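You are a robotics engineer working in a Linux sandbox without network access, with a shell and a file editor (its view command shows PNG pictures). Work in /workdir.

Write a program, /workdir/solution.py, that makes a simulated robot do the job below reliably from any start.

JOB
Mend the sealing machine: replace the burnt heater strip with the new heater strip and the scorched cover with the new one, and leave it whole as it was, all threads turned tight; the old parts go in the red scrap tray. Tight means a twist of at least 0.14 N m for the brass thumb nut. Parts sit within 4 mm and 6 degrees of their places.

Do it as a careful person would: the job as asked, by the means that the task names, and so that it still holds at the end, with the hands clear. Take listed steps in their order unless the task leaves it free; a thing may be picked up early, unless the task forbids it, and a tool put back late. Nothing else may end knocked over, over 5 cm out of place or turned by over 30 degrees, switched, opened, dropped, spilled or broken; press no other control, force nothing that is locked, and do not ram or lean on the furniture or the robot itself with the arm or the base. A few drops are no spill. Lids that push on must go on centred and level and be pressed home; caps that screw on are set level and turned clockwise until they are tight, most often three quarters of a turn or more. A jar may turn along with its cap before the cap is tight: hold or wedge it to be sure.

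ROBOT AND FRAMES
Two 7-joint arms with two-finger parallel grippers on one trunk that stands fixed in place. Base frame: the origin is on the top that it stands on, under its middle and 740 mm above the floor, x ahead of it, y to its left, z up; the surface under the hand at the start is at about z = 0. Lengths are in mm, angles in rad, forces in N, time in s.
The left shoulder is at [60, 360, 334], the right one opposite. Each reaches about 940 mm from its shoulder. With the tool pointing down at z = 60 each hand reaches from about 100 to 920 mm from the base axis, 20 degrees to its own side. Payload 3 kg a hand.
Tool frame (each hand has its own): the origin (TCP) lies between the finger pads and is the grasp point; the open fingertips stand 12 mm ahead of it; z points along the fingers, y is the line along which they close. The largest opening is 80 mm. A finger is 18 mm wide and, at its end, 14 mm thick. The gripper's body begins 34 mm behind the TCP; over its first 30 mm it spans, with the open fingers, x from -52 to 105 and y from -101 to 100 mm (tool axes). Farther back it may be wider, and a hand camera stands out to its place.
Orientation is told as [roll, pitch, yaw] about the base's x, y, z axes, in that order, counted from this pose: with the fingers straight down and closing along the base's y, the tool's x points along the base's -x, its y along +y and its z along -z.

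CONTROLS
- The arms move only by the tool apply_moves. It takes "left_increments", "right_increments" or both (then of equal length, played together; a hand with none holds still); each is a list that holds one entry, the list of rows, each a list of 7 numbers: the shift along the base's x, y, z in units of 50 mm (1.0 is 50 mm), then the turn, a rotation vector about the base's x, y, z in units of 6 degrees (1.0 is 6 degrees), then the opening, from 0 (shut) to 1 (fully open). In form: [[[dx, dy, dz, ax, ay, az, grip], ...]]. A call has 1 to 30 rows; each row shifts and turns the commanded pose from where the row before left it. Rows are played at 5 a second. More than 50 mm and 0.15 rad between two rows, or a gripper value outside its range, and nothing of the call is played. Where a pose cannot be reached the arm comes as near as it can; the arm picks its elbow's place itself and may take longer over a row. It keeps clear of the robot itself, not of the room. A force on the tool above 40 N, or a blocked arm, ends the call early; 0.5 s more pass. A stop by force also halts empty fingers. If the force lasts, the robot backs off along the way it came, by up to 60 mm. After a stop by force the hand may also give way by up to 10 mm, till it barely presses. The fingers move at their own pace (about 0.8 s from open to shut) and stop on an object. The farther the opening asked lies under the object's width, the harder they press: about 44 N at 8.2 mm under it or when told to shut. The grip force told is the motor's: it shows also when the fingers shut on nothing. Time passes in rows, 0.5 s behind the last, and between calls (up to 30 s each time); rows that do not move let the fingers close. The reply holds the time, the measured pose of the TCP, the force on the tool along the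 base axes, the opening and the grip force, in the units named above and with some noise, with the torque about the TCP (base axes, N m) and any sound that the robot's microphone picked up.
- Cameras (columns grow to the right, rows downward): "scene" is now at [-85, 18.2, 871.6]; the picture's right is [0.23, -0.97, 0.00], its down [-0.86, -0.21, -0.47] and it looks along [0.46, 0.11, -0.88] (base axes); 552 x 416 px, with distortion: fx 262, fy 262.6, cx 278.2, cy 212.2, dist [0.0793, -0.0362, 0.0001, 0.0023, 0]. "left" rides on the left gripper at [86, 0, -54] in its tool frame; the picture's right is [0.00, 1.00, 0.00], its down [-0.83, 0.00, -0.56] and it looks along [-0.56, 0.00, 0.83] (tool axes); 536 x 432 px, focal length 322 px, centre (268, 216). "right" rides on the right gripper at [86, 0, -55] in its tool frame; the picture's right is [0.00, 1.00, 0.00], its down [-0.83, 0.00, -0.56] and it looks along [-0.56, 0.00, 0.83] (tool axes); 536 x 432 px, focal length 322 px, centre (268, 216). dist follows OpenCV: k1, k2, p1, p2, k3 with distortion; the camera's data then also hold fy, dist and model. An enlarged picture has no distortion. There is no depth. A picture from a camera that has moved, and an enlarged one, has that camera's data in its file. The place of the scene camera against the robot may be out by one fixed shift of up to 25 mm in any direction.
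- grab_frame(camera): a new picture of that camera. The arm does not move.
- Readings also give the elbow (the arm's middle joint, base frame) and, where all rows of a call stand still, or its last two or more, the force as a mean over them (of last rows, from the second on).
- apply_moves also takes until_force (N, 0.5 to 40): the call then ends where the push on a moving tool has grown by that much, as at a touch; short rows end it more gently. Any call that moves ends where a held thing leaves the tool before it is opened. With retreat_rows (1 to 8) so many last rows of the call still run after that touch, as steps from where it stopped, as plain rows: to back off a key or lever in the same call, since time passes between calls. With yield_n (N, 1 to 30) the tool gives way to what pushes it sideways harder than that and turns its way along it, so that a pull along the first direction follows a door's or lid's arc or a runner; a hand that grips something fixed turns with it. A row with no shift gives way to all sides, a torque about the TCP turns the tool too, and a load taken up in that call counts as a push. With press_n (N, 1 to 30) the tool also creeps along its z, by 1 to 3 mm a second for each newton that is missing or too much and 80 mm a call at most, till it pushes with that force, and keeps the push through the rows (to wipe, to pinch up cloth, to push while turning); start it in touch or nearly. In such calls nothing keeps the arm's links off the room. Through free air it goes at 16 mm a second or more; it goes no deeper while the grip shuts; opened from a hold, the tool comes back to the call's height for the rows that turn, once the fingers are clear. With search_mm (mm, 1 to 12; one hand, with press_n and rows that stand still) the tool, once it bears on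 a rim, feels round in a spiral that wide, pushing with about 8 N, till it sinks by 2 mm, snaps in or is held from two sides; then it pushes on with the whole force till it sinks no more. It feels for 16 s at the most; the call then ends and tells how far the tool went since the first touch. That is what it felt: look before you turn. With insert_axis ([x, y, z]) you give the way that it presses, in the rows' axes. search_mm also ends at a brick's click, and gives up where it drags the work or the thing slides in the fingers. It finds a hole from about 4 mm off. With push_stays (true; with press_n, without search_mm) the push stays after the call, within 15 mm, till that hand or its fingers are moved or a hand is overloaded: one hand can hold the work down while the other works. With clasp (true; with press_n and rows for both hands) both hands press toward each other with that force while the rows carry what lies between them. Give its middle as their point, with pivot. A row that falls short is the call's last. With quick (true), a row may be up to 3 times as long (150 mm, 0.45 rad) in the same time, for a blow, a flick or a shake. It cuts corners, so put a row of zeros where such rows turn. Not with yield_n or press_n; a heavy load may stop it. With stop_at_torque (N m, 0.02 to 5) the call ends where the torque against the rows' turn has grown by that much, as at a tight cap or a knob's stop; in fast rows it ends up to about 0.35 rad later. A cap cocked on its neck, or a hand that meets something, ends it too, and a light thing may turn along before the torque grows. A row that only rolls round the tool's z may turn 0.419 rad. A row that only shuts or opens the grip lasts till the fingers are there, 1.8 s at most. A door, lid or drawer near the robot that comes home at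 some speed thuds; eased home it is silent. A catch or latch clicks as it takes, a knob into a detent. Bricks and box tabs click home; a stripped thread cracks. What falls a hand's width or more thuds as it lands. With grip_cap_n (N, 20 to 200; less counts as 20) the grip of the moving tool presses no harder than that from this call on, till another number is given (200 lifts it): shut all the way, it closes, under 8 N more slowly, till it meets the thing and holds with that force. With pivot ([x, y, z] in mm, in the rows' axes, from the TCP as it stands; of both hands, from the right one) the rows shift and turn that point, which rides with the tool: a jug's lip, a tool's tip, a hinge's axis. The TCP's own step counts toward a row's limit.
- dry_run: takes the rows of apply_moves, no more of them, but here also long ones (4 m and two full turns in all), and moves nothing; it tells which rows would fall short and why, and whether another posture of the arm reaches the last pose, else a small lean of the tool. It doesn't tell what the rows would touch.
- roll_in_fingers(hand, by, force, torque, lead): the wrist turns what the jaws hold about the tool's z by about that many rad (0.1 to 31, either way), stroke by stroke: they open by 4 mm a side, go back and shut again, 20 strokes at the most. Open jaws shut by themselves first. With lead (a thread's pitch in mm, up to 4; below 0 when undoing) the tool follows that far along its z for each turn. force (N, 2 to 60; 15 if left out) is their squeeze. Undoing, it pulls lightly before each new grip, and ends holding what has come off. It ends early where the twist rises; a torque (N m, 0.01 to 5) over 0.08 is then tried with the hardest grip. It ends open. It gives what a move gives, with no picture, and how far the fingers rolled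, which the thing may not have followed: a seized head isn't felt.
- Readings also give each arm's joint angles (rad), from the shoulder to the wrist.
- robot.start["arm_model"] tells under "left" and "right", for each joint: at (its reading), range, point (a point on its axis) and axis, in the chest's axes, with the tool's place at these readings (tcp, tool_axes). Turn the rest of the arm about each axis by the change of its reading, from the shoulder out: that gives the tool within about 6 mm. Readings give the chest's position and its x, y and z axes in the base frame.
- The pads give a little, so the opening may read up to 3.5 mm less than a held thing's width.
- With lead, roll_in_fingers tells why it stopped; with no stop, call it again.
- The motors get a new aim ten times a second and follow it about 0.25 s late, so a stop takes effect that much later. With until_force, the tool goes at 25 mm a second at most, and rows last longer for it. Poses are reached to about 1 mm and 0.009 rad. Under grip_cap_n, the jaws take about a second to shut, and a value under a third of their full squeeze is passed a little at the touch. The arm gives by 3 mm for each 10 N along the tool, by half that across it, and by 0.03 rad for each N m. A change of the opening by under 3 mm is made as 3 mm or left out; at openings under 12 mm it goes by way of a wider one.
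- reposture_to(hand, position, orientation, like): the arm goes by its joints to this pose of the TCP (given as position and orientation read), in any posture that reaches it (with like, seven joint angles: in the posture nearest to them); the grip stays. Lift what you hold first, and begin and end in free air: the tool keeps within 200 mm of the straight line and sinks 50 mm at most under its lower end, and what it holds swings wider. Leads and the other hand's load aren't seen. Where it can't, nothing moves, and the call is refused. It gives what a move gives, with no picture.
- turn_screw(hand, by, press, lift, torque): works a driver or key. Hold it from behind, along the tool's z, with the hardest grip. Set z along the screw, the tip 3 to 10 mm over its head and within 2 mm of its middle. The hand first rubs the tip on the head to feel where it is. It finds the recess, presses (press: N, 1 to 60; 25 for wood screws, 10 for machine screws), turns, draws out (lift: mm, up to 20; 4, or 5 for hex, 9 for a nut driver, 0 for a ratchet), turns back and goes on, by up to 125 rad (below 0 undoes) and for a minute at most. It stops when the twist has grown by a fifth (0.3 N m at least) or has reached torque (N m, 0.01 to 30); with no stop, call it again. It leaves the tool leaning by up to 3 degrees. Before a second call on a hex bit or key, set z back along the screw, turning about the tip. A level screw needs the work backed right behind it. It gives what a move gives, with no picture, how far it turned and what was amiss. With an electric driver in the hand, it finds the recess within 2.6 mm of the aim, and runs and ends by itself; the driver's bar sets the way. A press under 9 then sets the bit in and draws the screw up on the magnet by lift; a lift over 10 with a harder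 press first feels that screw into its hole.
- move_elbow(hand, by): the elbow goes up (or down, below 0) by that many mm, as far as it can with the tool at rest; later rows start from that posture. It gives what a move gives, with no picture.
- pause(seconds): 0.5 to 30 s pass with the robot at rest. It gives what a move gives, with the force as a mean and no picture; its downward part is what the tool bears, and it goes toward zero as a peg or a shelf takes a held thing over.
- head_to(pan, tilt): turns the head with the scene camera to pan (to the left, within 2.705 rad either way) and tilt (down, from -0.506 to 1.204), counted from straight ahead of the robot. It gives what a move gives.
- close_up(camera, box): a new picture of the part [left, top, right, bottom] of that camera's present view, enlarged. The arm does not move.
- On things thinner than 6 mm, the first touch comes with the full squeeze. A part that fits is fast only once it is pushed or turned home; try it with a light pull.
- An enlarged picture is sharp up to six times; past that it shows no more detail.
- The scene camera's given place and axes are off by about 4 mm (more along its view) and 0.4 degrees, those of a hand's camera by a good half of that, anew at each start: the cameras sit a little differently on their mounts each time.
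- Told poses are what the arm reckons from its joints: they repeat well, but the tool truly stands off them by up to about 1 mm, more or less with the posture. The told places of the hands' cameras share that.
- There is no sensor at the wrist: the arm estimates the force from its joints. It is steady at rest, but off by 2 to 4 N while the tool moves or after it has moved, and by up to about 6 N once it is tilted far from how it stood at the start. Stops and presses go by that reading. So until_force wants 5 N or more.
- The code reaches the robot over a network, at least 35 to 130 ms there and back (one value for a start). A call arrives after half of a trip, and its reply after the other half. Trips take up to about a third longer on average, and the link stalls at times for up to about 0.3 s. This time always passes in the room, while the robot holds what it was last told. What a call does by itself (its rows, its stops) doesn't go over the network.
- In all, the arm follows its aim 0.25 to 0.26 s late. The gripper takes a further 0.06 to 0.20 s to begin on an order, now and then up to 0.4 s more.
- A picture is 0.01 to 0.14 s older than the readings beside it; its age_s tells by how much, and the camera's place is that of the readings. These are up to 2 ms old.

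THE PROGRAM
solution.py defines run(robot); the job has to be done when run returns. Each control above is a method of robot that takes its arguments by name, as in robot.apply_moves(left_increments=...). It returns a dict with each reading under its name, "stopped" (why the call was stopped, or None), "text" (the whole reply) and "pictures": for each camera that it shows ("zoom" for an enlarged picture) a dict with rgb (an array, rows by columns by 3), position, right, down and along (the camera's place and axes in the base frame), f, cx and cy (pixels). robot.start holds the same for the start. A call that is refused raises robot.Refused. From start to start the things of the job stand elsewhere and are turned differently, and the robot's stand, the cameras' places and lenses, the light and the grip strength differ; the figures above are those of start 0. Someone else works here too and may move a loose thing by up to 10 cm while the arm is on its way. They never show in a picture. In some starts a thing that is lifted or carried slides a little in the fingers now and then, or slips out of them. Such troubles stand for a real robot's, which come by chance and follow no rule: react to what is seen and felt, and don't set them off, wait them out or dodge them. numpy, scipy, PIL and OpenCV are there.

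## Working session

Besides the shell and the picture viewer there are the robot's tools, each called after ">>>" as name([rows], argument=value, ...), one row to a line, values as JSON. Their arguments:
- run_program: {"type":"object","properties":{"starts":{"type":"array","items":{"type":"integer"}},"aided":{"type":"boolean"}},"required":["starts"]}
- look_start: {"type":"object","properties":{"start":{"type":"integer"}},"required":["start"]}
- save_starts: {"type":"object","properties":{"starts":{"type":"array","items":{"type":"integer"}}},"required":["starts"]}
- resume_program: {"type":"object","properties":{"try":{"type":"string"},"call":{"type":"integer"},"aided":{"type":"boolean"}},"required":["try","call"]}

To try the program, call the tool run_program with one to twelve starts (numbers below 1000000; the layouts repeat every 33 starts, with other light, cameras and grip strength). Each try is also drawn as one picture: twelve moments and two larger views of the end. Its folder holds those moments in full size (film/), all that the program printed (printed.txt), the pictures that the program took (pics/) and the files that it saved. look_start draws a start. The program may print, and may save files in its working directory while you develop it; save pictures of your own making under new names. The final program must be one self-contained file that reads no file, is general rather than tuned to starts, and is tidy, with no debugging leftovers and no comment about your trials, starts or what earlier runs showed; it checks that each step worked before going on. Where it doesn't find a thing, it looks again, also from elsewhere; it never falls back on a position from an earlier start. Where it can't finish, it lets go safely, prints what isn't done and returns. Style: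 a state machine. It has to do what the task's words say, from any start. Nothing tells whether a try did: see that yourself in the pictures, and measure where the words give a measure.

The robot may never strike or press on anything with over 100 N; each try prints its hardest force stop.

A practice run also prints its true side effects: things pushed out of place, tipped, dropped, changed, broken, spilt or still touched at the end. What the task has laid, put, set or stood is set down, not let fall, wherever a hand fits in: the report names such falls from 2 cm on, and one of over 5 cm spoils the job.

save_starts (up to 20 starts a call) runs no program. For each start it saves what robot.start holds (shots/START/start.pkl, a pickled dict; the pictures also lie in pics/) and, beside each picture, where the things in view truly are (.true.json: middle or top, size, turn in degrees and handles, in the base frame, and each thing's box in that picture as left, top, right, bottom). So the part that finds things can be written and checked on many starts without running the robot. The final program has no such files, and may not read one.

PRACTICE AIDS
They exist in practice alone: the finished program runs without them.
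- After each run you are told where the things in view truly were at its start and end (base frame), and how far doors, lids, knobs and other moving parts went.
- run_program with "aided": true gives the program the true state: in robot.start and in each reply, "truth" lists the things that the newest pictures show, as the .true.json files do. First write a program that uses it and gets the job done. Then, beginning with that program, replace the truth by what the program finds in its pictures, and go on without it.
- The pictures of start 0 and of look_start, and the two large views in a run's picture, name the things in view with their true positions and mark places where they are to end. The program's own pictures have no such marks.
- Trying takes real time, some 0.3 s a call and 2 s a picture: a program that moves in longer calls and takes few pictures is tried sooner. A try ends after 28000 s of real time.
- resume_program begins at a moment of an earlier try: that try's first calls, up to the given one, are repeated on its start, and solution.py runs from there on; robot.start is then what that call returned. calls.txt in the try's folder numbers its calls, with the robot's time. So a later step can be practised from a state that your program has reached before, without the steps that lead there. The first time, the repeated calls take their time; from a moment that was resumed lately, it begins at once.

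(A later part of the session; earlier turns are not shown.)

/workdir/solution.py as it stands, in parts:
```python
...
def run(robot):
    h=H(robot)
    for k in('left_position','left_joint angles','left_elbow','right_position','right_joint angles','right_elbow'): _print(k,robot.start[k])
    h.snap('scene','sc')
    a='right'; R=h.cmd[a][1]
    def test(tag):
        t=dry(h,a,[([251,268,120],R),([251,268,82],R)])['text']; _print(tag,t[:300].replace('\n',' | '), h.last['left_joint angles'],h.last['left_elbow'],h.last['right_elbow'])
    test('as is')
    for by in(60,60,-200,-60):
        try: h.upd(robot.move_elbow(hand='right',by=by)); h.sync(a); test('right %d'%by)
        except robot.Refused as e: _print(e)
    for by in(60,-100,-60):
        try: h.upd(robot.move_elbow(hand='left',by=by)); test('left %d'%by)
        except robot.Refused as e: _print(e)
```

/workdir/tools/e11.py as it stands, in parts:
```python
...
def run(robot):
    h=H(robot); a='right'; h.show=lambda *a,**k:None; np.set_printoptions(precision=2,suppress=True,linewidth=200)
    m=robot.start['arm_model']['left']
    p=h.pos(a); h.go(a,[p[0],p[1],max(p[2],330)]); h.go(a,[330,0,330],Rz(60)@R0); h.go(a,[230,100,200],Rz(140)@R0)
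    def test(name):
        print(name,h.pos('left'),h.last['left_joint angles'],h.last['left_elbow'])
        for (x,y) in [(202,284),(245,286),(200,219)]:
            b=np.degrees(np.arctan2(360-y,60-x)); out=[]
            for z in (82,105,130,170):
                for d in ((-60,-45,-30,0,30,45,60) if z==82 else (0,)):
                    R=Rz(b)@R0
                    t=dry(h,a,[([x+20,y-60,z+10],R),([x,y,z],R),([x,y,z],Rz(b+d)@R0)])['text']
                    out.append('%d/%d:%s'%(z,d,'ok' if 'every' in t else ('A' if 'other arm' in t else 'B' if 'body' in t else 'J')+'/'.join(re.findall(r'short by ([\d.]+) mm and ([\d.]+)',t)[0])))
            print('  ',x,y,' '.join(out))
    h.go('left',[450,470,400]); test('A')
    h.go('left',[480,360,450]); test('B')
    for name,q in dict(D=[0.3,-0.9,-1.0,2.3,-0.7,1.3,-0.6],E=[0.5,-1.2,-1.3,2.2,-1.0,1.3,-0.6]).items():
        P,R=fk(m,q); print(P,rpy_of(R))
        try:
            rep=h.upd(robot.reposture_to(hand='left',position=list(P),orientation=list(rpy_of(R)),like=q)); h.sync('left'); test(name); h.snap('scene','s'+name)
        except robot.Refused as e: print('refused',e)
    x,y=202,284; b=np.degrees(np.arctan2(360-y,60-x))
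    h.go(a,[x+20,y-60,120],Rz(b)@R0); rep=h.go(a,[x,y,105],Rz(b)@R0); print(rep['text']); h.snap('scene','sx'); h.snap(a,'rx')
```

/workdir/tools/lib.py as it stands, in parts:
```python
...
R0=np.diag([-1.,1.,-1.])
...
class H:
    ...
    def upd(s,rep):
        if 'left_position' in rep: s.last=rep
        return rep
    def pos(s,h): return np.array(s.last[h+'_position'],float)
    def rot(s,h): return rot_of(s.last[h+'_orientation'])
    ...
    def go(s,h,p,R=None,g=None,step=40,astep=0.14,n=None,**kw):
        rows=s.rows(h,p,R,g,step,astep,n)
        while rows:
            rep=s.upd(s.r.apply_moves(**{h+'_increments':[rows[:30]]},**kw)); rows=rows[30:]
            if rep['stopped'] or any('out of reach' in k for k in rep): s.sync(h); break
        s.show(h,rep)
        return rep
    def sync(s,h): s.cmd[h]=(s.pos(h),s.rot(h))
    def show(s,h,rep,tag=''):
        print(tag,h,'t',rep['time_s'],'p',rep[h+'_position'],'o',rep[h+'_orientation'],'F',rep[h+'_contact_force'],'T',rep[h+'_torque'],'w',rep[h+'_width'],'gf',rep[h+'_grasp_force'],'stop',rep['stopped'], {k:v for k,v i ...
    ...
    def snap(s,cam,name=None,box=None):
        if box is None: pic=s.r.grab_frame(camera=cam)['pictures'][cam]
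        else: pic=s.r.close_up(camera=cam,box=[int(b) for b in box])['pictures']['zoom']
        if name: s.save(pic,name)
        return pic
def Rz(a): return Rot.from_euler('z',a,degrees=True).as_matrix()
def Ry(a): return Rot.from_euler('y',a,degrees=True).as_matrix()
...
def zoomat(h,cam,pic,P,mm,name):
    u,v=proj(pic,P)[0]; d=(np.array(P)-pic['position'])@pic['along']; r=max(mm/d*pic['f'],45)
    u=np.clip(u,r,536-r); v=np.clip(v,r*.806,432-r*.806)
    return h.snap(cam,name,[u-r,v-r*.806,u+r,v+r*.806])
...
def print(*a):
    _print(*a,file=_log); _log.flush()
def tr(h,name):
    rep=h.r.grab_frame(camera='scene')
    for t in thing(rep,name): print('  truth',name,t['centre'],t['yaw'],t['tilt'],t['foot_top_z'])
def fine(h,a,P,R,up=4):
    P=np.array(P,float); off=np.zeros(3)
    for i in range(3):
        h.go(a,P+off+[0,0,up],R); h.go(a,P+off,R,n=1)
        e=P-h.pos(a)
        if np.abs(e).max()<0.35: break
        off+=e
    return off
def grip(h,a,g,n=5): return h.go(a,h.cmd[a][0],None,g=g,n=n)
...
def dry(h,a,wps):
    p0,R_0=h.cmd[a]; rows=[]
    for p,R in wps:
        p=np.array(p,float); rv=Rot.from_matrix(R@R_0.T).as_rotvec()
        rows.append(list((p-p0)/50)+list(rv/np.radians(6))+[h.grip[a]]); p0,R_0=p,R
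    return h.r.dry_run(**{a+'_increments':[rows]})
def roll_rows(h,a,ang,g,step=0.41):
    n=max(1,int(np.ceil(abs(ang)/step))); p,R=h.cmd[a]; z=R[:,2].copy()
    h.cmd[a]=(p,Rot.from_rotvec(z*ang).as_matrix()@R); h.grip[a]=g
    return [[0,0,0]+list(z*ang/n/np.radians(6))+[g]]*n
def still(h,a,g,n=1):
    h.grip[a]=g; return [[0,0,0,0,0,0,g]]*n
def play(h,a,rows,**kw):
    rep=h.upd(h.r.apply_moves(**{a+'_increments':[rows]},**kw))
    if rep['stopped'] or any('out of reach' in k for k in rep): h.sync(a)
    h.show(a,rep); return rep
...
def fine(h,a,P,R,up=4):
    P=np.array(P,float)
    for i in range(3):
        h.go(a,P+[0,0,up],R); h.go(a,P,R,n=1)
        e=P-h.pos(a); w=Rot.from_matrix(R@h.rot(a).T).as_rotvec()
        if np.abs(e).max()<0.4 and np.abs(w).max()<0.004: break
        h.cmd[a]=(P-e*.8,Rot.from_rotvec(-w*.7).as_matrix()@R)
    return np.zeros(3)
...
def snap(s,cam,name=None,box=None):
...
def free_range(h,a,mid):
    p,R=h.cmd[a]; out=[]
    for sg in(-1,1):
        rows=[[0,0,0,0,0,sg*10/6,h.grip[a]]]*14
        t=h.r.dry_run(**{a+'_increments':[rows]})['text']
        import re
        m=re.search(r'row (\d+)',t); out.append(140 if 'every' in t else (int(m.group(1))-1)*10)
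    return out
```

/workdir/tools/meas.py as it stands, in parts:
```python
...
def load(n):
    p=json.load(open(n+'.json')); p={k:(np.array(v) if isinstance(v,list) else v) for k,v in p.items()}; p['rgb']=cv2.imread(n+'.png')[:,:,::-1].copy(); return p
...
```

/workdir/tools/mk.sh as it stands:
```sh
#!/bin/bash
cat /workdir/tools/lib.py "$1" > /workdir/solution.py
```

View /workdir/pics/m.png

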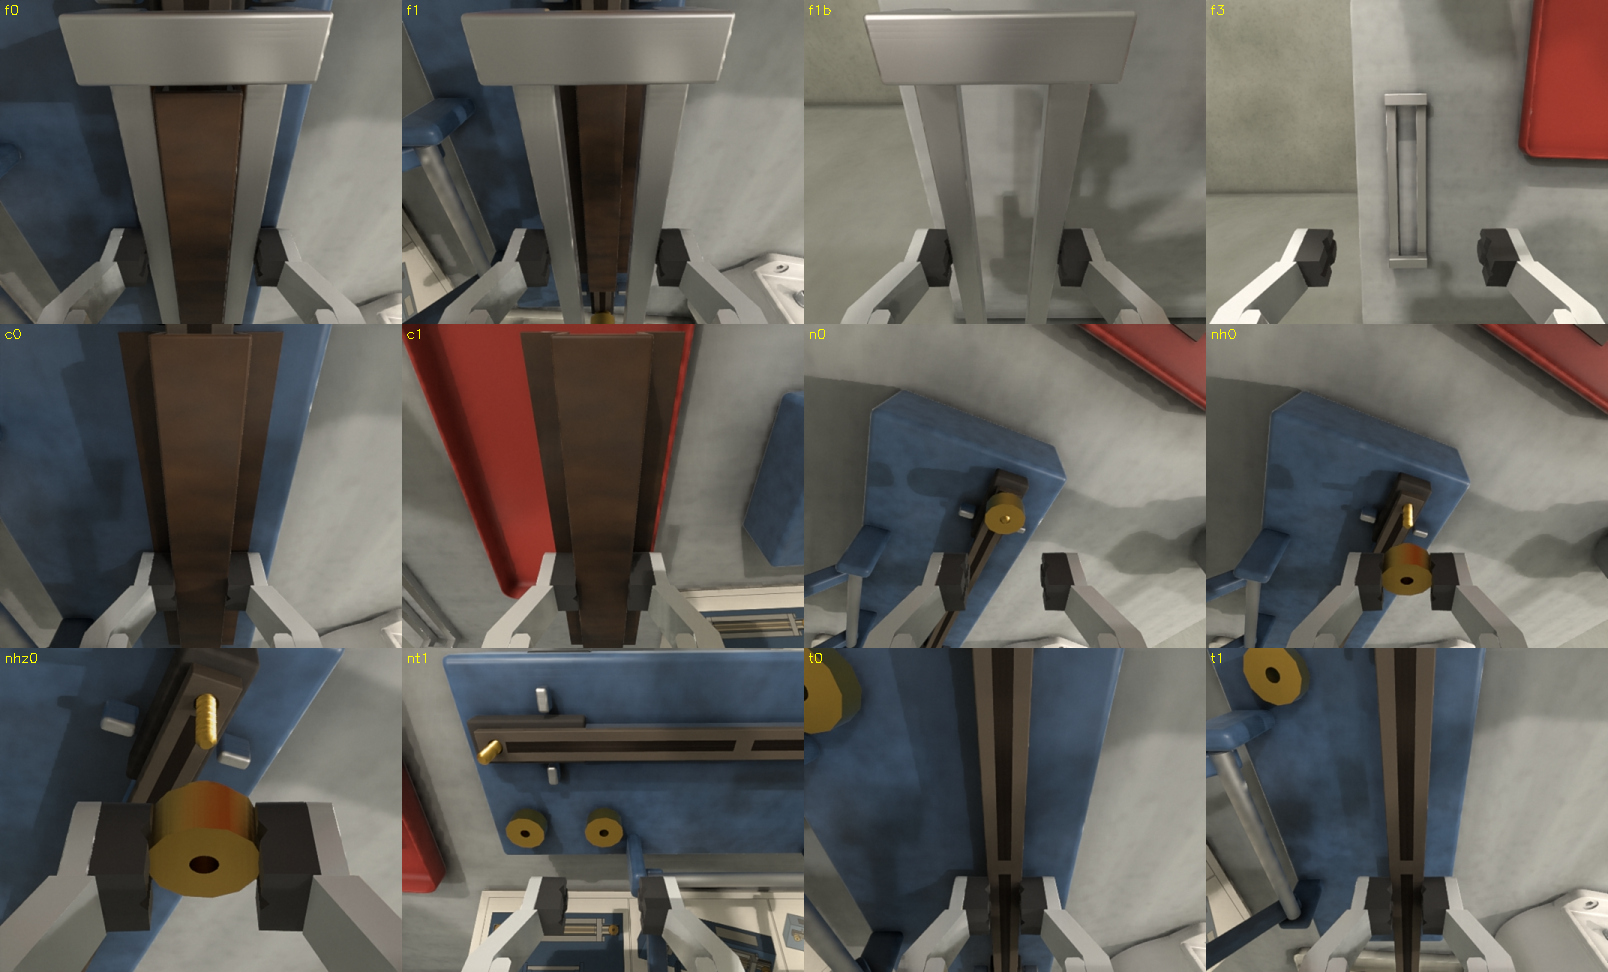

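View /workdir/pics/m2.png

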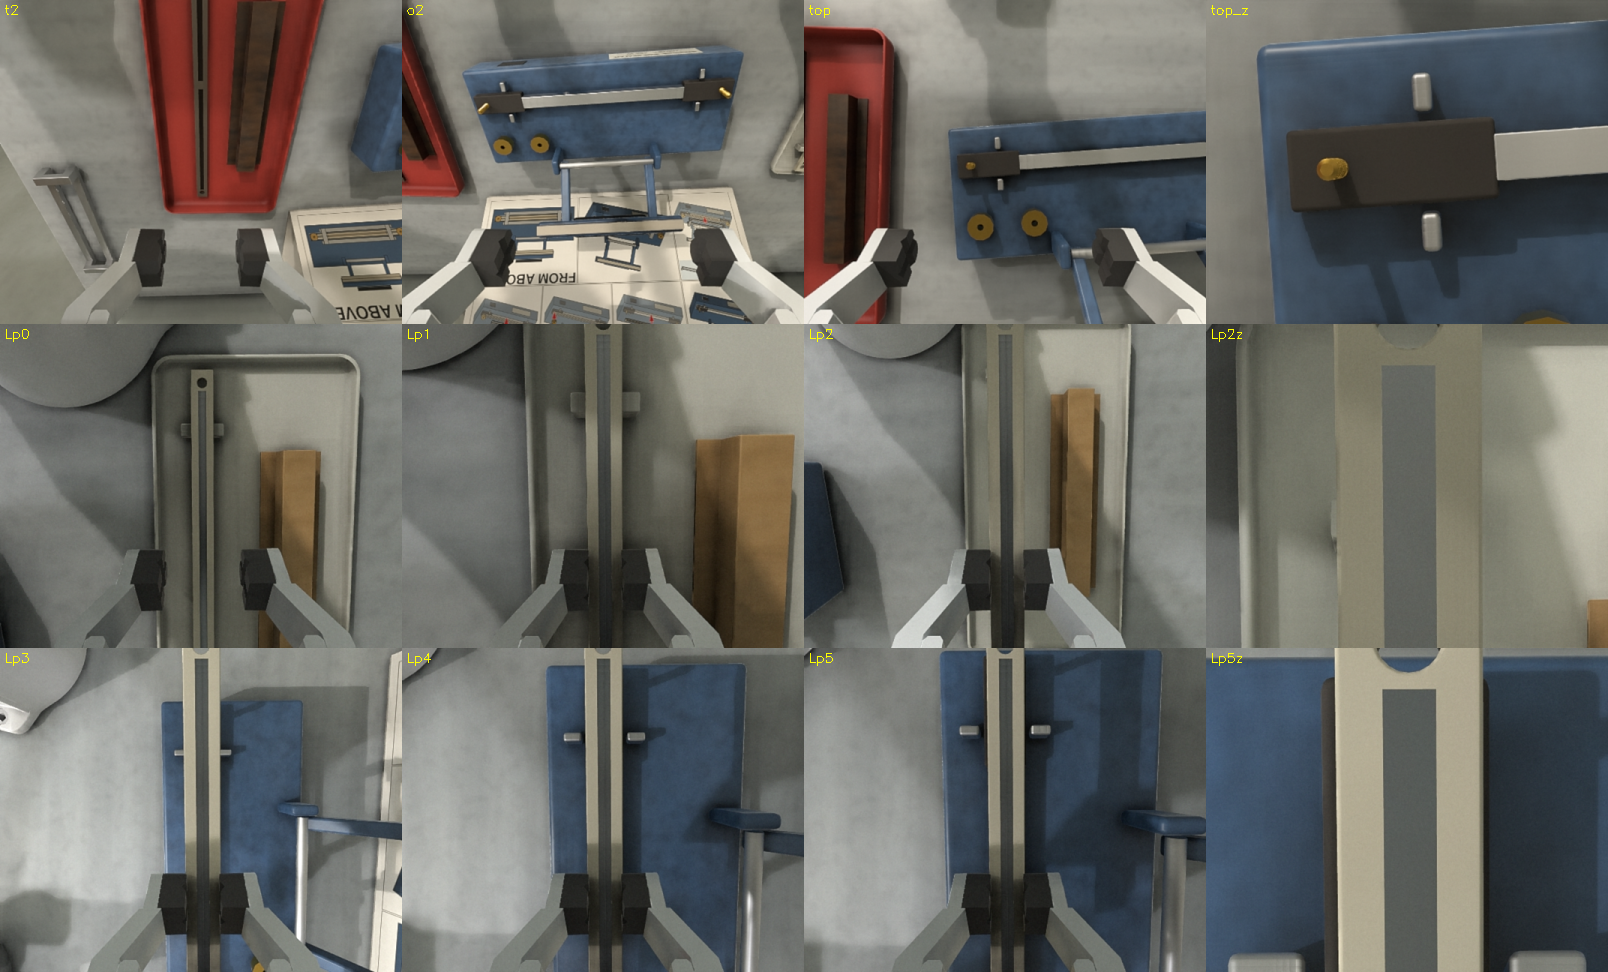

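```bash
cd /workdir; R=runs/015_start0; tail -3 $R/calls.txt; tail -5 $R/log.txt | cut -c1-250; python - <<'E'
import json
for n in('Lp5','o2','f3'):
    for t in json.load(open(f'runs/015_start0/{n}.true')): print(n,{k:v for k,v in t.items() if k not in('box','boxes')})
E
grep -n range $R/log.txt; sed -n 28,50p $R/log.txt | cut -c1-200
```

```text
276 396.9 s apply_moves
277 397.0 s grab_frame
278 397.1 s close_up
 left t 393.9 p [258.2, 172.3, 95.0] o [-0.004, 0.525, -1.515] F [-0.5, -1.8, 0.3] T [0.18, -0.03, 0.1] w 13.0 gf 43.6 stop None {}
 left t 394.7 p [258.4, 171.4, 98.6] o [-0.004, 0.523, -1.515] F [-0.7, -2.1, -1.3] T [0.25, 0.02, 0.01] w 13.0 gf 43.9 stop None {}
 left t 395.4 p [259.3, 171.5, 94.6] o [-0.003, 0.525, -1.515] F [-1.2, -1.3, 0.0] T [0.05, -0.04, 0.09] w 13.0 gf 43.9 stop None {}
 left t 396.2 p [259.0, 171.7, 99.3] o [0.009, 0.524, -1.51] F [-1.7, -1.7, -1.4] T [0.26, -0.15, 0.04] w 13.0 gf 44.3 stop None {}
 left t 396.9 p [258.9, 172.1, 95.1] o [0.007, 0.525, -1.51] F [-1.9, -1.4, 0.6] T [0.21, -0.12, 0.14] w 13.0 gf 44.3 stop None {}
Lp5 {'name': 'bar sealer', 'centre': [286.0, 143.0, 44.0], 'size': [300.0, 120.0, 88.0], 'yaw': -87.0, 'tilt': 0, 'foot_top_z': [0.0, 88.0]}
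Lp5 {'name': 'new heater strip', 'centre': [261.0, 143.0, 88.0], 'size': [272.0, 14.0, 5.0], 'yaw': -87.0, 'tilt': 0, 'foot_top_z': [85.0, 91.0]}
Lp5 {'name': 'new cover', 'centre': [258.0, 510.0, 15.0], 'size': [172.0, 42.0, 18.0], 'yaw': -3.0, 'tilt': 0, 'foot_top_z': [6.0, 24.0]}
Lp5 {'name': 'clip frame', 'centre': [466.0, -370.0, 12.0], 'size': [204.0, 46.0, 24.0], 'yaw': -180.0, 'tilt': 0, 'foot_top_z': [0.0, 24.0]}
Lp5 {'name': 'brass thumb nut', 'centre': [317.0, 66.0, 59.0], 'size': [22.0, 22.0, 14.0], 'yaw': 27.0, 'tilt': 0, 'foot_top_z': [52.0, 66.0]}
Lp5 {'name': 'brass thumb nut', 'centre': [320.0, 20.0, 59.0], 'size': [22.0, 22.0, 14.0], 'yaw': 72.0, 'tilt': 0, 'foot_top_z': [52.0, 66.0]}
Lp5 {'name': 'burnt heater strip', 'centre': [280.0, -183.0, 9.0], 'size': [272.0, 14.0, 5.0], 'yaw': 178.0, 'tilt': 0, 'foot_top_z': [6.0, 11.0]}
Lp5 {'name': 'scorched cover', 'centre': [281.0, -129.0, 15.0], 'size': [172.0, 42.0, 18.0], 'yaw': 178.0, 'tilt': 0, 'foot_top_z': [6.0, 24.0]}
Lp5 {'name': 'red scrap tray', 'top': [281.0, -158.0, 6.0], 'size': [140.0, 300.0], 'yaw': -92.0}
Lp5 {'name': 'bar sealer arm', 'centre': [383.0, 149.0, 122.0], 'moves': 'turns', 'axis': [-0.06, 1.0, 0.0], 'pivot': [334.0, 146.0, 82.0], 'now': 135.0, 'shut_open': [0.0, 135.0]}
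Lp5 {'name': 'sealer leaflet', 'centre': [543.0, 155.0, 133.0], 'size': [420.0, 193.0, 265.0], 'yaw': -87.0, 'tilt': 0, 'foot_top_z': [0.0, 265.0]}
Lp5 {'name': 'spares tray', 'centre': [256.0, 484.0, 9.0], 'size': [140.0, 300.0, 18.0], 'yaw': -93.0, 'tilt': 0, 'foot_top_z': [0.0, 18.0]}
Lp5 {'name': 'red scrap tray', 'centre': [281.0, -158.0, 12.0], 'size': [150.0, 310.0, 24.0], 'yaw': -92.0, 'tilt': 0, 'foot_top_z': [0.0, 24.0]}
o2 {'name': 'bar sealer', 'centre': [286.0, 143.0, 44.0], 'size': [300.0, 120.0, 88.0], 'yaw': -87.0, 'tilt': 0, 'foot_top_z': [0.0, 88.0]}
o2 {'name': 'new heater strip', 'centre': [255.0, 448.0, 21.0], 'size': [272.0, 14.0, 5.0], 'yaw': -3.0, 'tilt': 0, 'foot_top_z': [18.0, 23.0]}
o2 {'name': 'new cover', 'centre': [258.0, 510.0, 15.0], 'size': [172.0, 42.0, 18.0], 'yaw': -3.0, 'tilt': 0, 'foot_top_z': [6.0, 24.0]}
o2 {'name': 'clip frame', 'centre': [466.0, -370.0, 12.0], 'size': [204.0, 46.0, 24.0], 'yaw': -180.0, 'tilt': 0, 'foot_top_z': [0.0, 24.0]}
o2 {'name': 'brass thumb nut', 'centre': [317.0, 66.0, 59.0], 'size': [22.0, 22.0, 14.0], 'yaw': 27.0, 'tilt': 0, 'foot_top_z': [52.0, 66.0]}
o2 {'name': 'brass thumb nut', 'centre': [320.0, 20.0, 59.0], 'size': [22.0, 22.0, 14.0], 'yaw': 72.0, 'tilt': 0, 'foot_top_z': [52.0, 66.0]}
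o2 {'name': 'burnt heater strip', 'centre': [280.0, -183.0, 9.0], 'size': [272.0, 14.0, 5.0], 'yaw': 178.0, 'tilt': 0, 'foot_top_z': [6.0, 11.0]}
o2 {'name': 'scorched cover', 'centre': [281.0, -129.0, 15.0], 'size': [172.0, 42.0, 18.0], 'yaw': 178.0, 'tilt': 0, 'foot_top_z': [6.0, 24.0]}
o2 {'name': 'red scrap tray', 'top': [281.0, -158.0, 6.0], 'size': [140.0, 300.0], 'yaw': -92.0}
o2 {'name': 'bar sealer arm', 'centre': [383.0, 149.0, 122.0], 'moves': 'turns', 'axis': [-0.06, 1.0, 0.0], 'pivot': [334.0, 146.0, 82.0], 'now': 135.0, 'shut_open': [0.0, 135.0]}
o2 {'name': 'sealer leaflet', 'centre': [543.0, 155.0, 133.0], 'size': [420.0, 193.0, 265.0], 'yaw': -87.0, 'tilt': 0, 'foot_top_z': [0.0, 265.0]}
o2 {'name': 'red scrap tray', 'centre': [281.0, -158.0, 12.0], 'size': [150.0, 310.0, 24.0], 'yaw': -92.0, 'tilt': 0, 'foot_top_z': [0.0, 24.0]}
o2 {'name': 'spares tray', 'centre': [256.0, 484.0, 9.0], 'size': [140.0, 300.0, 18.0], 'yaw': -93.0, 'tilt': 0, 'foot_top_z': [0.0, 18.0]}
f3 {'name': 'bar sealer', 'centre': [286.0, 144.0, 44.0], 'size': [300.0, 120.0, 88.0], 'yaw': -87.0, 'tilt': 0, 'foot_top_z': [0.0, 88.0]}
f3 {'name': 'new heater strip', 'centre': [255.0, 448.0, 21.0], 'size': [272.0, 14.0, 5.0], 'yaw': -3.0, 'tilt': 0, 'foot_top_z': [18.0, 23.0]}
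f3 {'name': 'new cover', 'centre': [258.0, 510.0, 15.0], 'size': [172.0, 42.0, 18.0], 'yaw': -3.0, 'tilt': 0, 'foot_top_z': [6.0, 24.0]}
f3 {'name': 'clip frame', 'centre': [466.0, -370.0, 12.0], 'size': [204.0, 46.0, 24.0], 'yaw': -180.0, 'tilt': 0, 'foot_top_z': [0.0, 24.0]}
f3 {'name': 'brass thumb nut', 'centre': [253.0, 270.0, 74.0], 'size': [22.0, 22.0, 14.0], 'yaw': -87.0, 'tilt': 0, 'foot_top_z': [67.0, 81.0]}
f3 {'name': 'brass thumb nut', 'centre': [268.0, 14.0, 74.0], 'size': [22.0, 22.0, 14.0], 'yaw': -87.0, 'tilt': 0, 'foot_top_z': [67.0, 81.0]}
f3 {'name': 'burnt heater strip', 'centre': [261.0, 142.0, 65.0], 'size': [272.0, 14.0, 5.0], 'yaw': -87.0, 'tilt': 0, 'foot_top_z': [62.0, 67.0]}
f3 {'name': 'scorched cover', 'centre': [261.0, 142.0, 61.0], 'size': [172.0, 42.0, 18.0], 'yaw': -87.0, 'tilt': 0, 'foot_top_z': [52.0, 70.0]}
f3 {'name': 'red scrap tray', 'top': [281.0, -158.0, 6.0], 'size': [140.0, 300.0], 'yaw': -92.0}
f3 {'name': 'red scrap tray', 'centre': [281.0, -158.0, 12.0], 'size': [150.0, 310.0, 24.0], 'yaw': -92.0, 'tilt': 0, 'foot_top_z': [0.0, 24.0]}
f3 {'name': 'bar sealer arm', 'centre': [382.0, 149.0, 122.0], 'moves': 'turns', 'axis': [-0.06, 1.0, 0.0], 'pivot': [333.0, 146.0, 82.0], 'now': 135.0, 'shut_open': [0.0, 135.0]}
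f3 {'name': 'spares tray', 'centre': [256.0, 484.0, 9.0], 'size': [140.0, 300.0, 18.0], 'yaw': -93.0, 'tilt': 0, 'foot_top_z': [0.0, 18.0]}
76:range 95 95 3.141592653589793
109:range 95 95 3.141592653589793
 right t 66.2 p [264.7, 75.9, 149.6] o [-0.007, 0.525, 1.627] F [1.0, 0.2, -1.7] T [-0.04, 0.02, 0.17] w 79.9 gf 0.1 stop None {}
 right t 69.4 p [281.4, 65.9, 220.3] o [0.0, 0.174, 2.417] F [-1.0, 0.3, -1.3] T [-0.01, -0.12, -0.04] w 79.9 gf 0.1 stop None {}
 right t 72.3 p [275.1, 61.9, 220.8] o [0.0, 0.261, -3.08] F [-2.7, 0.9, -1.9] T [0.0, -0.23, 0.07] w 79.9 gf 0.1 stop None {}
 right t 75.4 p [271.7, 68.4, 221.8] o [0.0, 0.262, -2.297] F [-1.4, 1.7, -2.7] T [-0.02, -0.15, -0.01] w 79.9 gf 0.0 stop None {}
 right t 79.1 p [260.8, 140.5, 199.6] o [0.002, 0.004, 2.616] F [0.7, -1.3, -0.1] T [0.26, -0.02, 0.1] w 79.9 gf 0.1 stop None {}
 right t 81.3 p [260.7, 140.3, 159.7] o [0.002, 0.002, 1.628] F [-1.7, 0.7, -0.3] T [0.03, -0.09, 0.31] w 64.1 gf 0.1 stop None {}
 right t 82.4 p [261.9, 125.1, 69.1] o [0.002, 0.002, 1.632] F [-1.2, 0.1, 1.1] T [0.01, -0.06, 0.17] w 64.1 gf 0.1 stop None {}
 right t 83.2 p [261.8, 125.3, 65.8] o [0.002, 0.002, 1.632] F [-1.5, 0.2, 1.9] T [0.06, -0.17, 0.2] w 64.1 gf 0.2 stop None {}
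 right t 83.9 p [261.4, 127.3, 69.7] o [0.003, 0.002, 1.632] F [-2.2, 1.5, 0.0] T [-0.06, -0.21, 0.02] w 64.1 gf 0.1 stop None {}
 right t 84.7 p [261.5, 127.2, 65.3] o [0.003, 0.002, 1.632] F [-0.5, 0.0, -1.4] T [0.13, -0.07, 0.26] w 64.1 gf 0.0 stop None {}
 right t 85.5 p [261.3, 126.7, 70.6] o [-0.007, 0.0, 1.623] F [-1.6, 1.1, -0.7] T [-0.02, -0.15, 0.08] w 64.1 gf 0.1 stop None {}
 right t 86.2 p [261.2, 126.7, 65.9] o [-0.005, 0.0, 1.623] F [-1.5, 0.1, -0.2] T [0.06, -0.27, 0.12] w 64.1 gf 0.1 stop None {}
 right t 87.6 p [261.2, 126.7, 66.1] o [-0.005, 0.0, 1.623] F [-2.2, -1.7, 2.6] T [-0.06, -0.3, 0.1] w 45.4 gf 43.9 stop None {'left_mean force': [-0.93, 0.82, 0.75], 'right_mean force': [-1.44, -0.01
 right t 89.6 p [261.4, 126.2, 72.7] o [0.003, 0.002, 1.634] F [0.2, 1.1, -3.4] T [0.04, -0.01, 0.1] w 45.4 gf 44.1 stop None {'heard': 'pop'}
 right t 90.8 p [261.0, 126.4, 110.1] o [0.003, 0.002, 1.632] F [-1.8, 1.8, -2.9] T [-0.11, -0.1, 0.02] w 45.4 gf 43.7 stop None {}
 right t 93.0 p [260.1, -120.2, 111.0] o [0.0, 0.0, 1.634] F [-1.0, 0.7, -2.8] T [-0.03, -0.02, 0.12] w 45.4 gf 43.6 stop None {}
 right t 96.0 p [450.0, -370.5, 80.8] o [0.001, -0.002, 0.002] F [-0.7, 1.2, -2.8] T [-0.09, -0.06, 0.13] w 45.4 gf 43.1 stop None {}
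 right t 97.0 p [450.6, -370.1, 16.4] o [0.001, -0.002, 0.002] F [-0.5, -0.8, -1.9] T [0.18, 0.14, 0.22] w 45.4 gf 43.4 stop None {}
 right t 100.0 p [450.3, -370.1, 12.3] o [0.0, -0.002, 0.002] F [0.4, 0.8, -0.9] T [-0.11, 0.15, 0.23] w 45.4 gf 43.3 stop stopped in row 12 (right hand): the force on the tool changed by as much as w
 right t 101.2 p [450.3, -370.1, 12.3] o [0.0, -0.002, 0.002] F [0.0, 0.8, -1.2] T [-0.04, 0.12, 0.25] w 64.4 gf 0.1 stop None {'left_mean force': [-0.34, 0.72, 1.04], 'right_mean force': [0.22, 0.83,
 right t 102.4 p [448.9, -370.1, 99.8] o [0.0, -0.002, 0.002] F [-1.4, -0.3, 0.4] T [0.05, -0.1, 0.09] w 64.4 gf 0.0 stop None {}
 right t 103.9 p [449.9, -369.8, 200.2] o [0.002, 0.436, -0.004] F [2.0, -1.0, 0.7] T [0.12, 0.06, 0.01] w 64.4 gf 0.1 stop None {}
 right t 106.9 p [260.2, -99.6, 160.2] o [0.0, 0.005, 1.633] F [-0.1, -1.1, -0.8] T [0.24, -0.07, 0.13] w 64.4 gf 0.1 stop None {}
```

```bash
cd /workdir; cat >> tools/lib.py <<'E'
def fkq(model,q):
    p=np.array(model['tcp'],float); A=np.array(model['tool_axes'],float).T
    for i in range(6,-1,-1):
        M=Rot.from_rotvec(np.array(model['axis'][i])*(q[i]-model['at'][i])).as_matrix(); c=np.array(model['point'][i])
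        p=c+M@(p-c); A=M@A
    return p+[0,0,334],Rot.from_matrix(A).as_matrix()
def ikq(model,p,R,like,wl=None):
    from scipy.optimize import least_squares
    like=np.array(like,float); rg=np.array(model['range']); wl=np.ones(7)*.02 if wl is None else np.array(wl)
    def f(q):
        a,A=fkq(model,q); return np.r_[(a-p)/10,Rot.from_matrix(A@R.T).as_rotvec()*30,(q-like)*wl]
    return least_squares(f,np.clip(like,rg[:,0]+1e-3,rg[:,1]-1e-3),bounds=(rg[:,0],rg[:,1])).x
E
python - <<'E'
import pickle,json
s=pickle.load(open('/workdir/shots/0/start.pkl','rb'))
open('/workdir/tools/model0.py','w').write('MODEL='+repr(json.loads(json.dumps(s['arm_model'],default=lambda a:a.tolist())))+'\n')
E
cat tools/model0.py > tools/e14.py; cat >> tools/e14.py <<'E'
def run(robot):
    h=H(robot); a='right'; l='left'; Z=lambda z:np.array([0,0,z])
    N=[np.array([268,14.3,0]),np.array([253.2,269.9,0])]; C=(N[0]+N[1])/2; u=(N[1]-N[0])/np.linalg.norm(N[1]-N[0]); yaw=np.degrees(np.arctan2(u[1],u[0])); v=np.array([u[1],-u[0],0]); R=Rz(yaw)@R0
    p=h.cmd[l][0]; h.go(l,[p[0],p[1],89]); h.go(l,[p[0],p[1],70],step=0.7,until_force=6); tr(h,'new heater strip'); h.snap(l,'s0')
    grip(h,l,0.4,2); h.go(l,h.cmd[l][0]+Z(80)); h.snap(l,'s1'); tr(h,'new heater strip'); tr(h,'bar sealer')
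    h.go(l,[340,330,330],Rz(-45)@Ry(30)@R0); h.go(l,[450,470,400],R0)
    print('left q',h.last['left_joint angles'],h.last['left_elbow'])
    h.go(a,[260,0,200],Rz(90)@R0,g=0.4); h.go(a,[240,100,130],Rz(150)@R0); print('right q',h.last['right_joint angles'],h.last['right_elbow'])
    import re
    for q1 in(0,0.4,0.7,1.0):
        q=ikq(MODEL[l],np.array([450,470,400.]),R0,[q1,-.7,-q1,2.3,-.5*q1,1.4,0],[1,.02,.02,.02,.02,.02,.02])
        try: h.upd(robot.reposture_to(hand=l,position=[450,470,400],orientation=[0,0,0],like=list(q))); h.sync(l)
        except robot.Refused as e: print('refused',e)
        print('q1',q1,np.round(q,2),h.last['left_joint angles'],h.last['left_elbow'])
        for n in([201,284],[245,286],[200,219],[190,290],[260,290]):
            b=np.degrees(np.arctan2(360-n[1],60-n[0])); out=[]
            for sg in(-1,1):
                w=[([n[0],n[1],120],Rz(b)@R0),([n[0],n[1],82],Rz(b)@R0)]+[([n[0],n[1],82],Rz(b+sg*10*k)@R0) for k in range(1,13)]
                t=dry(h,a,w)['text']; m=re.search(r'row (\d+)',t); out.append(120 if 'every' in t else (int(m.group(1))-3)*10)
            print('   ',n,out)
    for k,Q in enumerate([np.array([320,20,0]),np.array([317,66,0])]):
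        n=N[k]; Rq=Rz(yaw-90)@R0
        h.go(a,C-110*u+Z(130),Rq,g=0.4); h.go(a,Q+Z(110),Rq); h.snap(a,'q%d'%k); fine(h,a,Q+Z(67),Rq); grip(h,a,0.19,2); h.go(a,Q+Z(110),Rq); h.snap(a,'qh%d'%k)
        b=np.degrees(np.arctan2(360-n[1],60-n[0])) if k else 115; Rn=Rz(b)@R0
        h.go(a,C-110*u+Z(115),Rq); h.go(a,C-110*u+Z(115),Rn); h.go(a,n+Z(115),Rn); fine(h,a,n+Z(100),Rn); pic=h.snap(a,'nh%d'%k); zoomat(h,a,pic,h.pos(a)-Z(12),40,'nhz%d'%k)
        h.go(a,h.cmd[a][0]-Z(20),step=0.7,until_force=6); tr(h,'brass thumb nut'); h.snap(a,'nd%d'%k)
        st=np.pi*.95
        play(h,a,still(h,a,0.4,2)+roll_rows(h,a,-st/2,0.4)); tr(h,'brass thumb nut')
        for s in range(18):
            rows=still(h,a,0.19)+roll_rows(h,a,st,0.19)+still(h,a,0.19,3)
            p0,R_0=h.pos(a),h.rot(a)
            rep=play(h,a,rows,stop_at_torque=0.25); tr(h,'brass thumb nut')
            if rep['stopped']: break
            play(h,a,still(h,a,0.36)+roll_rows(h,a,-st,0.36)+h.rows(a,h.cmd[a][0]-Z(st*.8/6.28),None,n=1))
        rep=h.upd(robot.pause(seconds=1)); h.show(a,rep)
        h.go(a,h.cmd[a][0],None,g=0.36,n=2); h.go(a,h.cmd[a][0],Rn); h.upd(robot.pause(seconds=1)); h.show(a,h.last)
        for tq in([0.2,0.3] if k==0 else [0.3,0.5,0.8,1.2,2.0]):
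            rep=h.upd(robot.roll_in_fingers(hand=a,by=2,force=30,torque=tq,lead=0.8)); h.sync(a); print('RIF',tq); h.show(a,rep); tr(h,'brass thumb nut'); tr(h,'bar sealer')
        h.go(a,h.cmd[a][0]+Z(50),None,g=0.4); h.go(a,C+Z(130),Rn); h.go(a,C-110*u+Z(130),R)
    h.go(a,[400,-250,350],R0)
    Rs=Rz(-3)@Ry(30)@R0; G=np.array([258,510,0])-0*Rz(-3)@[1,0,0]
    h.go(l,G+[60,0,200],Rs,g=0.5); h.go(l,G+Z(90),Rs); h.snap(l,'k0'); fine(h,l,G+Z(24),Rs); grip(h,l,0,2); h.snap(l,'k1')
    h.go(l,G+Z(60),Rs,step=10); h.go(l,G+[50,0,130],Rs); h.snap(l,'k2')
    Rt=Rz(yaw-180)@Ry(30)@R0
    h.go(l,[C[0]+40,330,170],Rz(-50)@Ry(30)@R0); h.go(l,C+Z(170),Rt); fine(h,l,C+Z(95),Rt); h.snap(l,'k3'); tr(h,'new cover')
    h.go(l,h.cmd[l][0]-Z(30),step=0.7,until_force=6); tr(h,'new cover'); grip(h,l,0.5,2); h.go(l,h.cmd[l][0]+Z(80)); h.snap(l,'k4'); tr(h,'new cover')
    h.go(l,[340,330,330],Rz(-45)@Ry(30)@R0); h.go(l,[450,470,400],R0)
    F=np.array([466,-370,0]); h.go(a,F+Z(100),R0,g=0.8); fine(h,a,F+Z(13),R0); grip(h,a,0,2); h.go(a,F+Z(110),R0)
    h.go(a,[C[0],-120,110],R); h.go(a,C+Z(110),R); fine(h,a,C+Z(90),R); h.snap(a,'g0'); tr(h,'clip frame')
    h.go(a,h.cmd[a][0]-Z(28),step=0.7,until_force=6); tr(h,'clip frame'); h.snap(a,'g1')
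    for i in range(8):
        h.go(a,h.cmd[a][0]-Z(1.5),n=3); rep=h.upd(robot.pause(seconds=.6)); h.show(a,rep); tr(h,'clip frame')
        if rep['right_contact_force'][2]>30: break
    grip(h,a,0.8,2); h.go(a,h.cmd[a][0]+Z(80)); h.snap(a,'g2'); tr(h,'clip frame'); tr(h,'bar sealer')
E
sh tools/mk.sh tools/e14.py; python -c "import ast;ast.parse(open('solution.py').read())"
```

```text
(no output)
```

>>> resume_program(try="015_start0", call=278, aided=true)

```text
start 0: the program ran to its end; ended at 882 s after 303 calls; force stops 2, the hardest at 42 N; side effects: none; picture: runs/017_start0/film.png
truly, at the start (base frame, mm): bar sealer middle [286.0, 144.0, 44.0], turned -87.0 degrees; new heater strip middle [255.0, 448.0, 21.0], turned -3.0 degrees; new cover middle [258.0, 510.0, 15.0], turned -3.0 degrees; clip frame middle [261.0, 142.0, 66.0], turned -87.0 degrees; brass thumb nut middle [253.0, 270.0, 74.0], turned -87.0 degrees; brass thumb nut middle [268.0, 14.0, 74.0], turned -87.0 degrees; burnt heater strip middle [261.0, 142.0, 65.0], turned -87.0 degrees; scorched cover middle [261.0, 142.0, 61.0], turned -87.0 degrees; red scrap tray top [281.0, -158.0, 6.0], turned -92.0 degrees; sealer leaflet middle [543.0, 155.0, 133.0], turned -87.0 degrees; bar sealer arm middle [382.0, 149.0, 122.0], turned to 135.0 degrees (shut 0.0, open 135.0); spares tray middle [256.0, 484.0, 9.0], turned -93.0 degrees
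truly, at the end (base frame, mm): bar sealer middle [285.0, 143.0, 44.0], turned -87.0 degrees; new heater strip middle [260.0, 142.0, 64.0], turned -87.0 degrees; new cover middle [258.0, 143.0, 61.0], turned -87.0 degrees; clip frame middle [532.0, -384.0, 12.0], turned -177.0 degrees; brass thumb nut middle [252.0, 269.0, 74.0], turned 142.0 degrees; burnt heater strip middle [280.0, -183.0, 9.0], turned 178.0 degrees; scorched cover middle [281.0, -129.0, 15.0], turned 178.0 degrees; red scrap tray top [281.0, -158.0, 6.0], turned -92.0 degrees; bar sealer arm middle [382.0, 149.0, 122.0], turned to 135.0 degrees (shut 0.0, open 135.0); sealer leaflet middle [543.0, 155.0, 133.0], turned -87.0 degrees; red scrap tray middle [281.0, -158.0, 12.0], turned -92.0 degrees; spares tray middle [256.0, 484.0, 9.0], turned -93.0 degrees
truly, parts that move: bar sealer arm turns from 0 (shut) to 135 (open) degrees: 135 at the start, 135 to 135 on the way, 135 at the end
```

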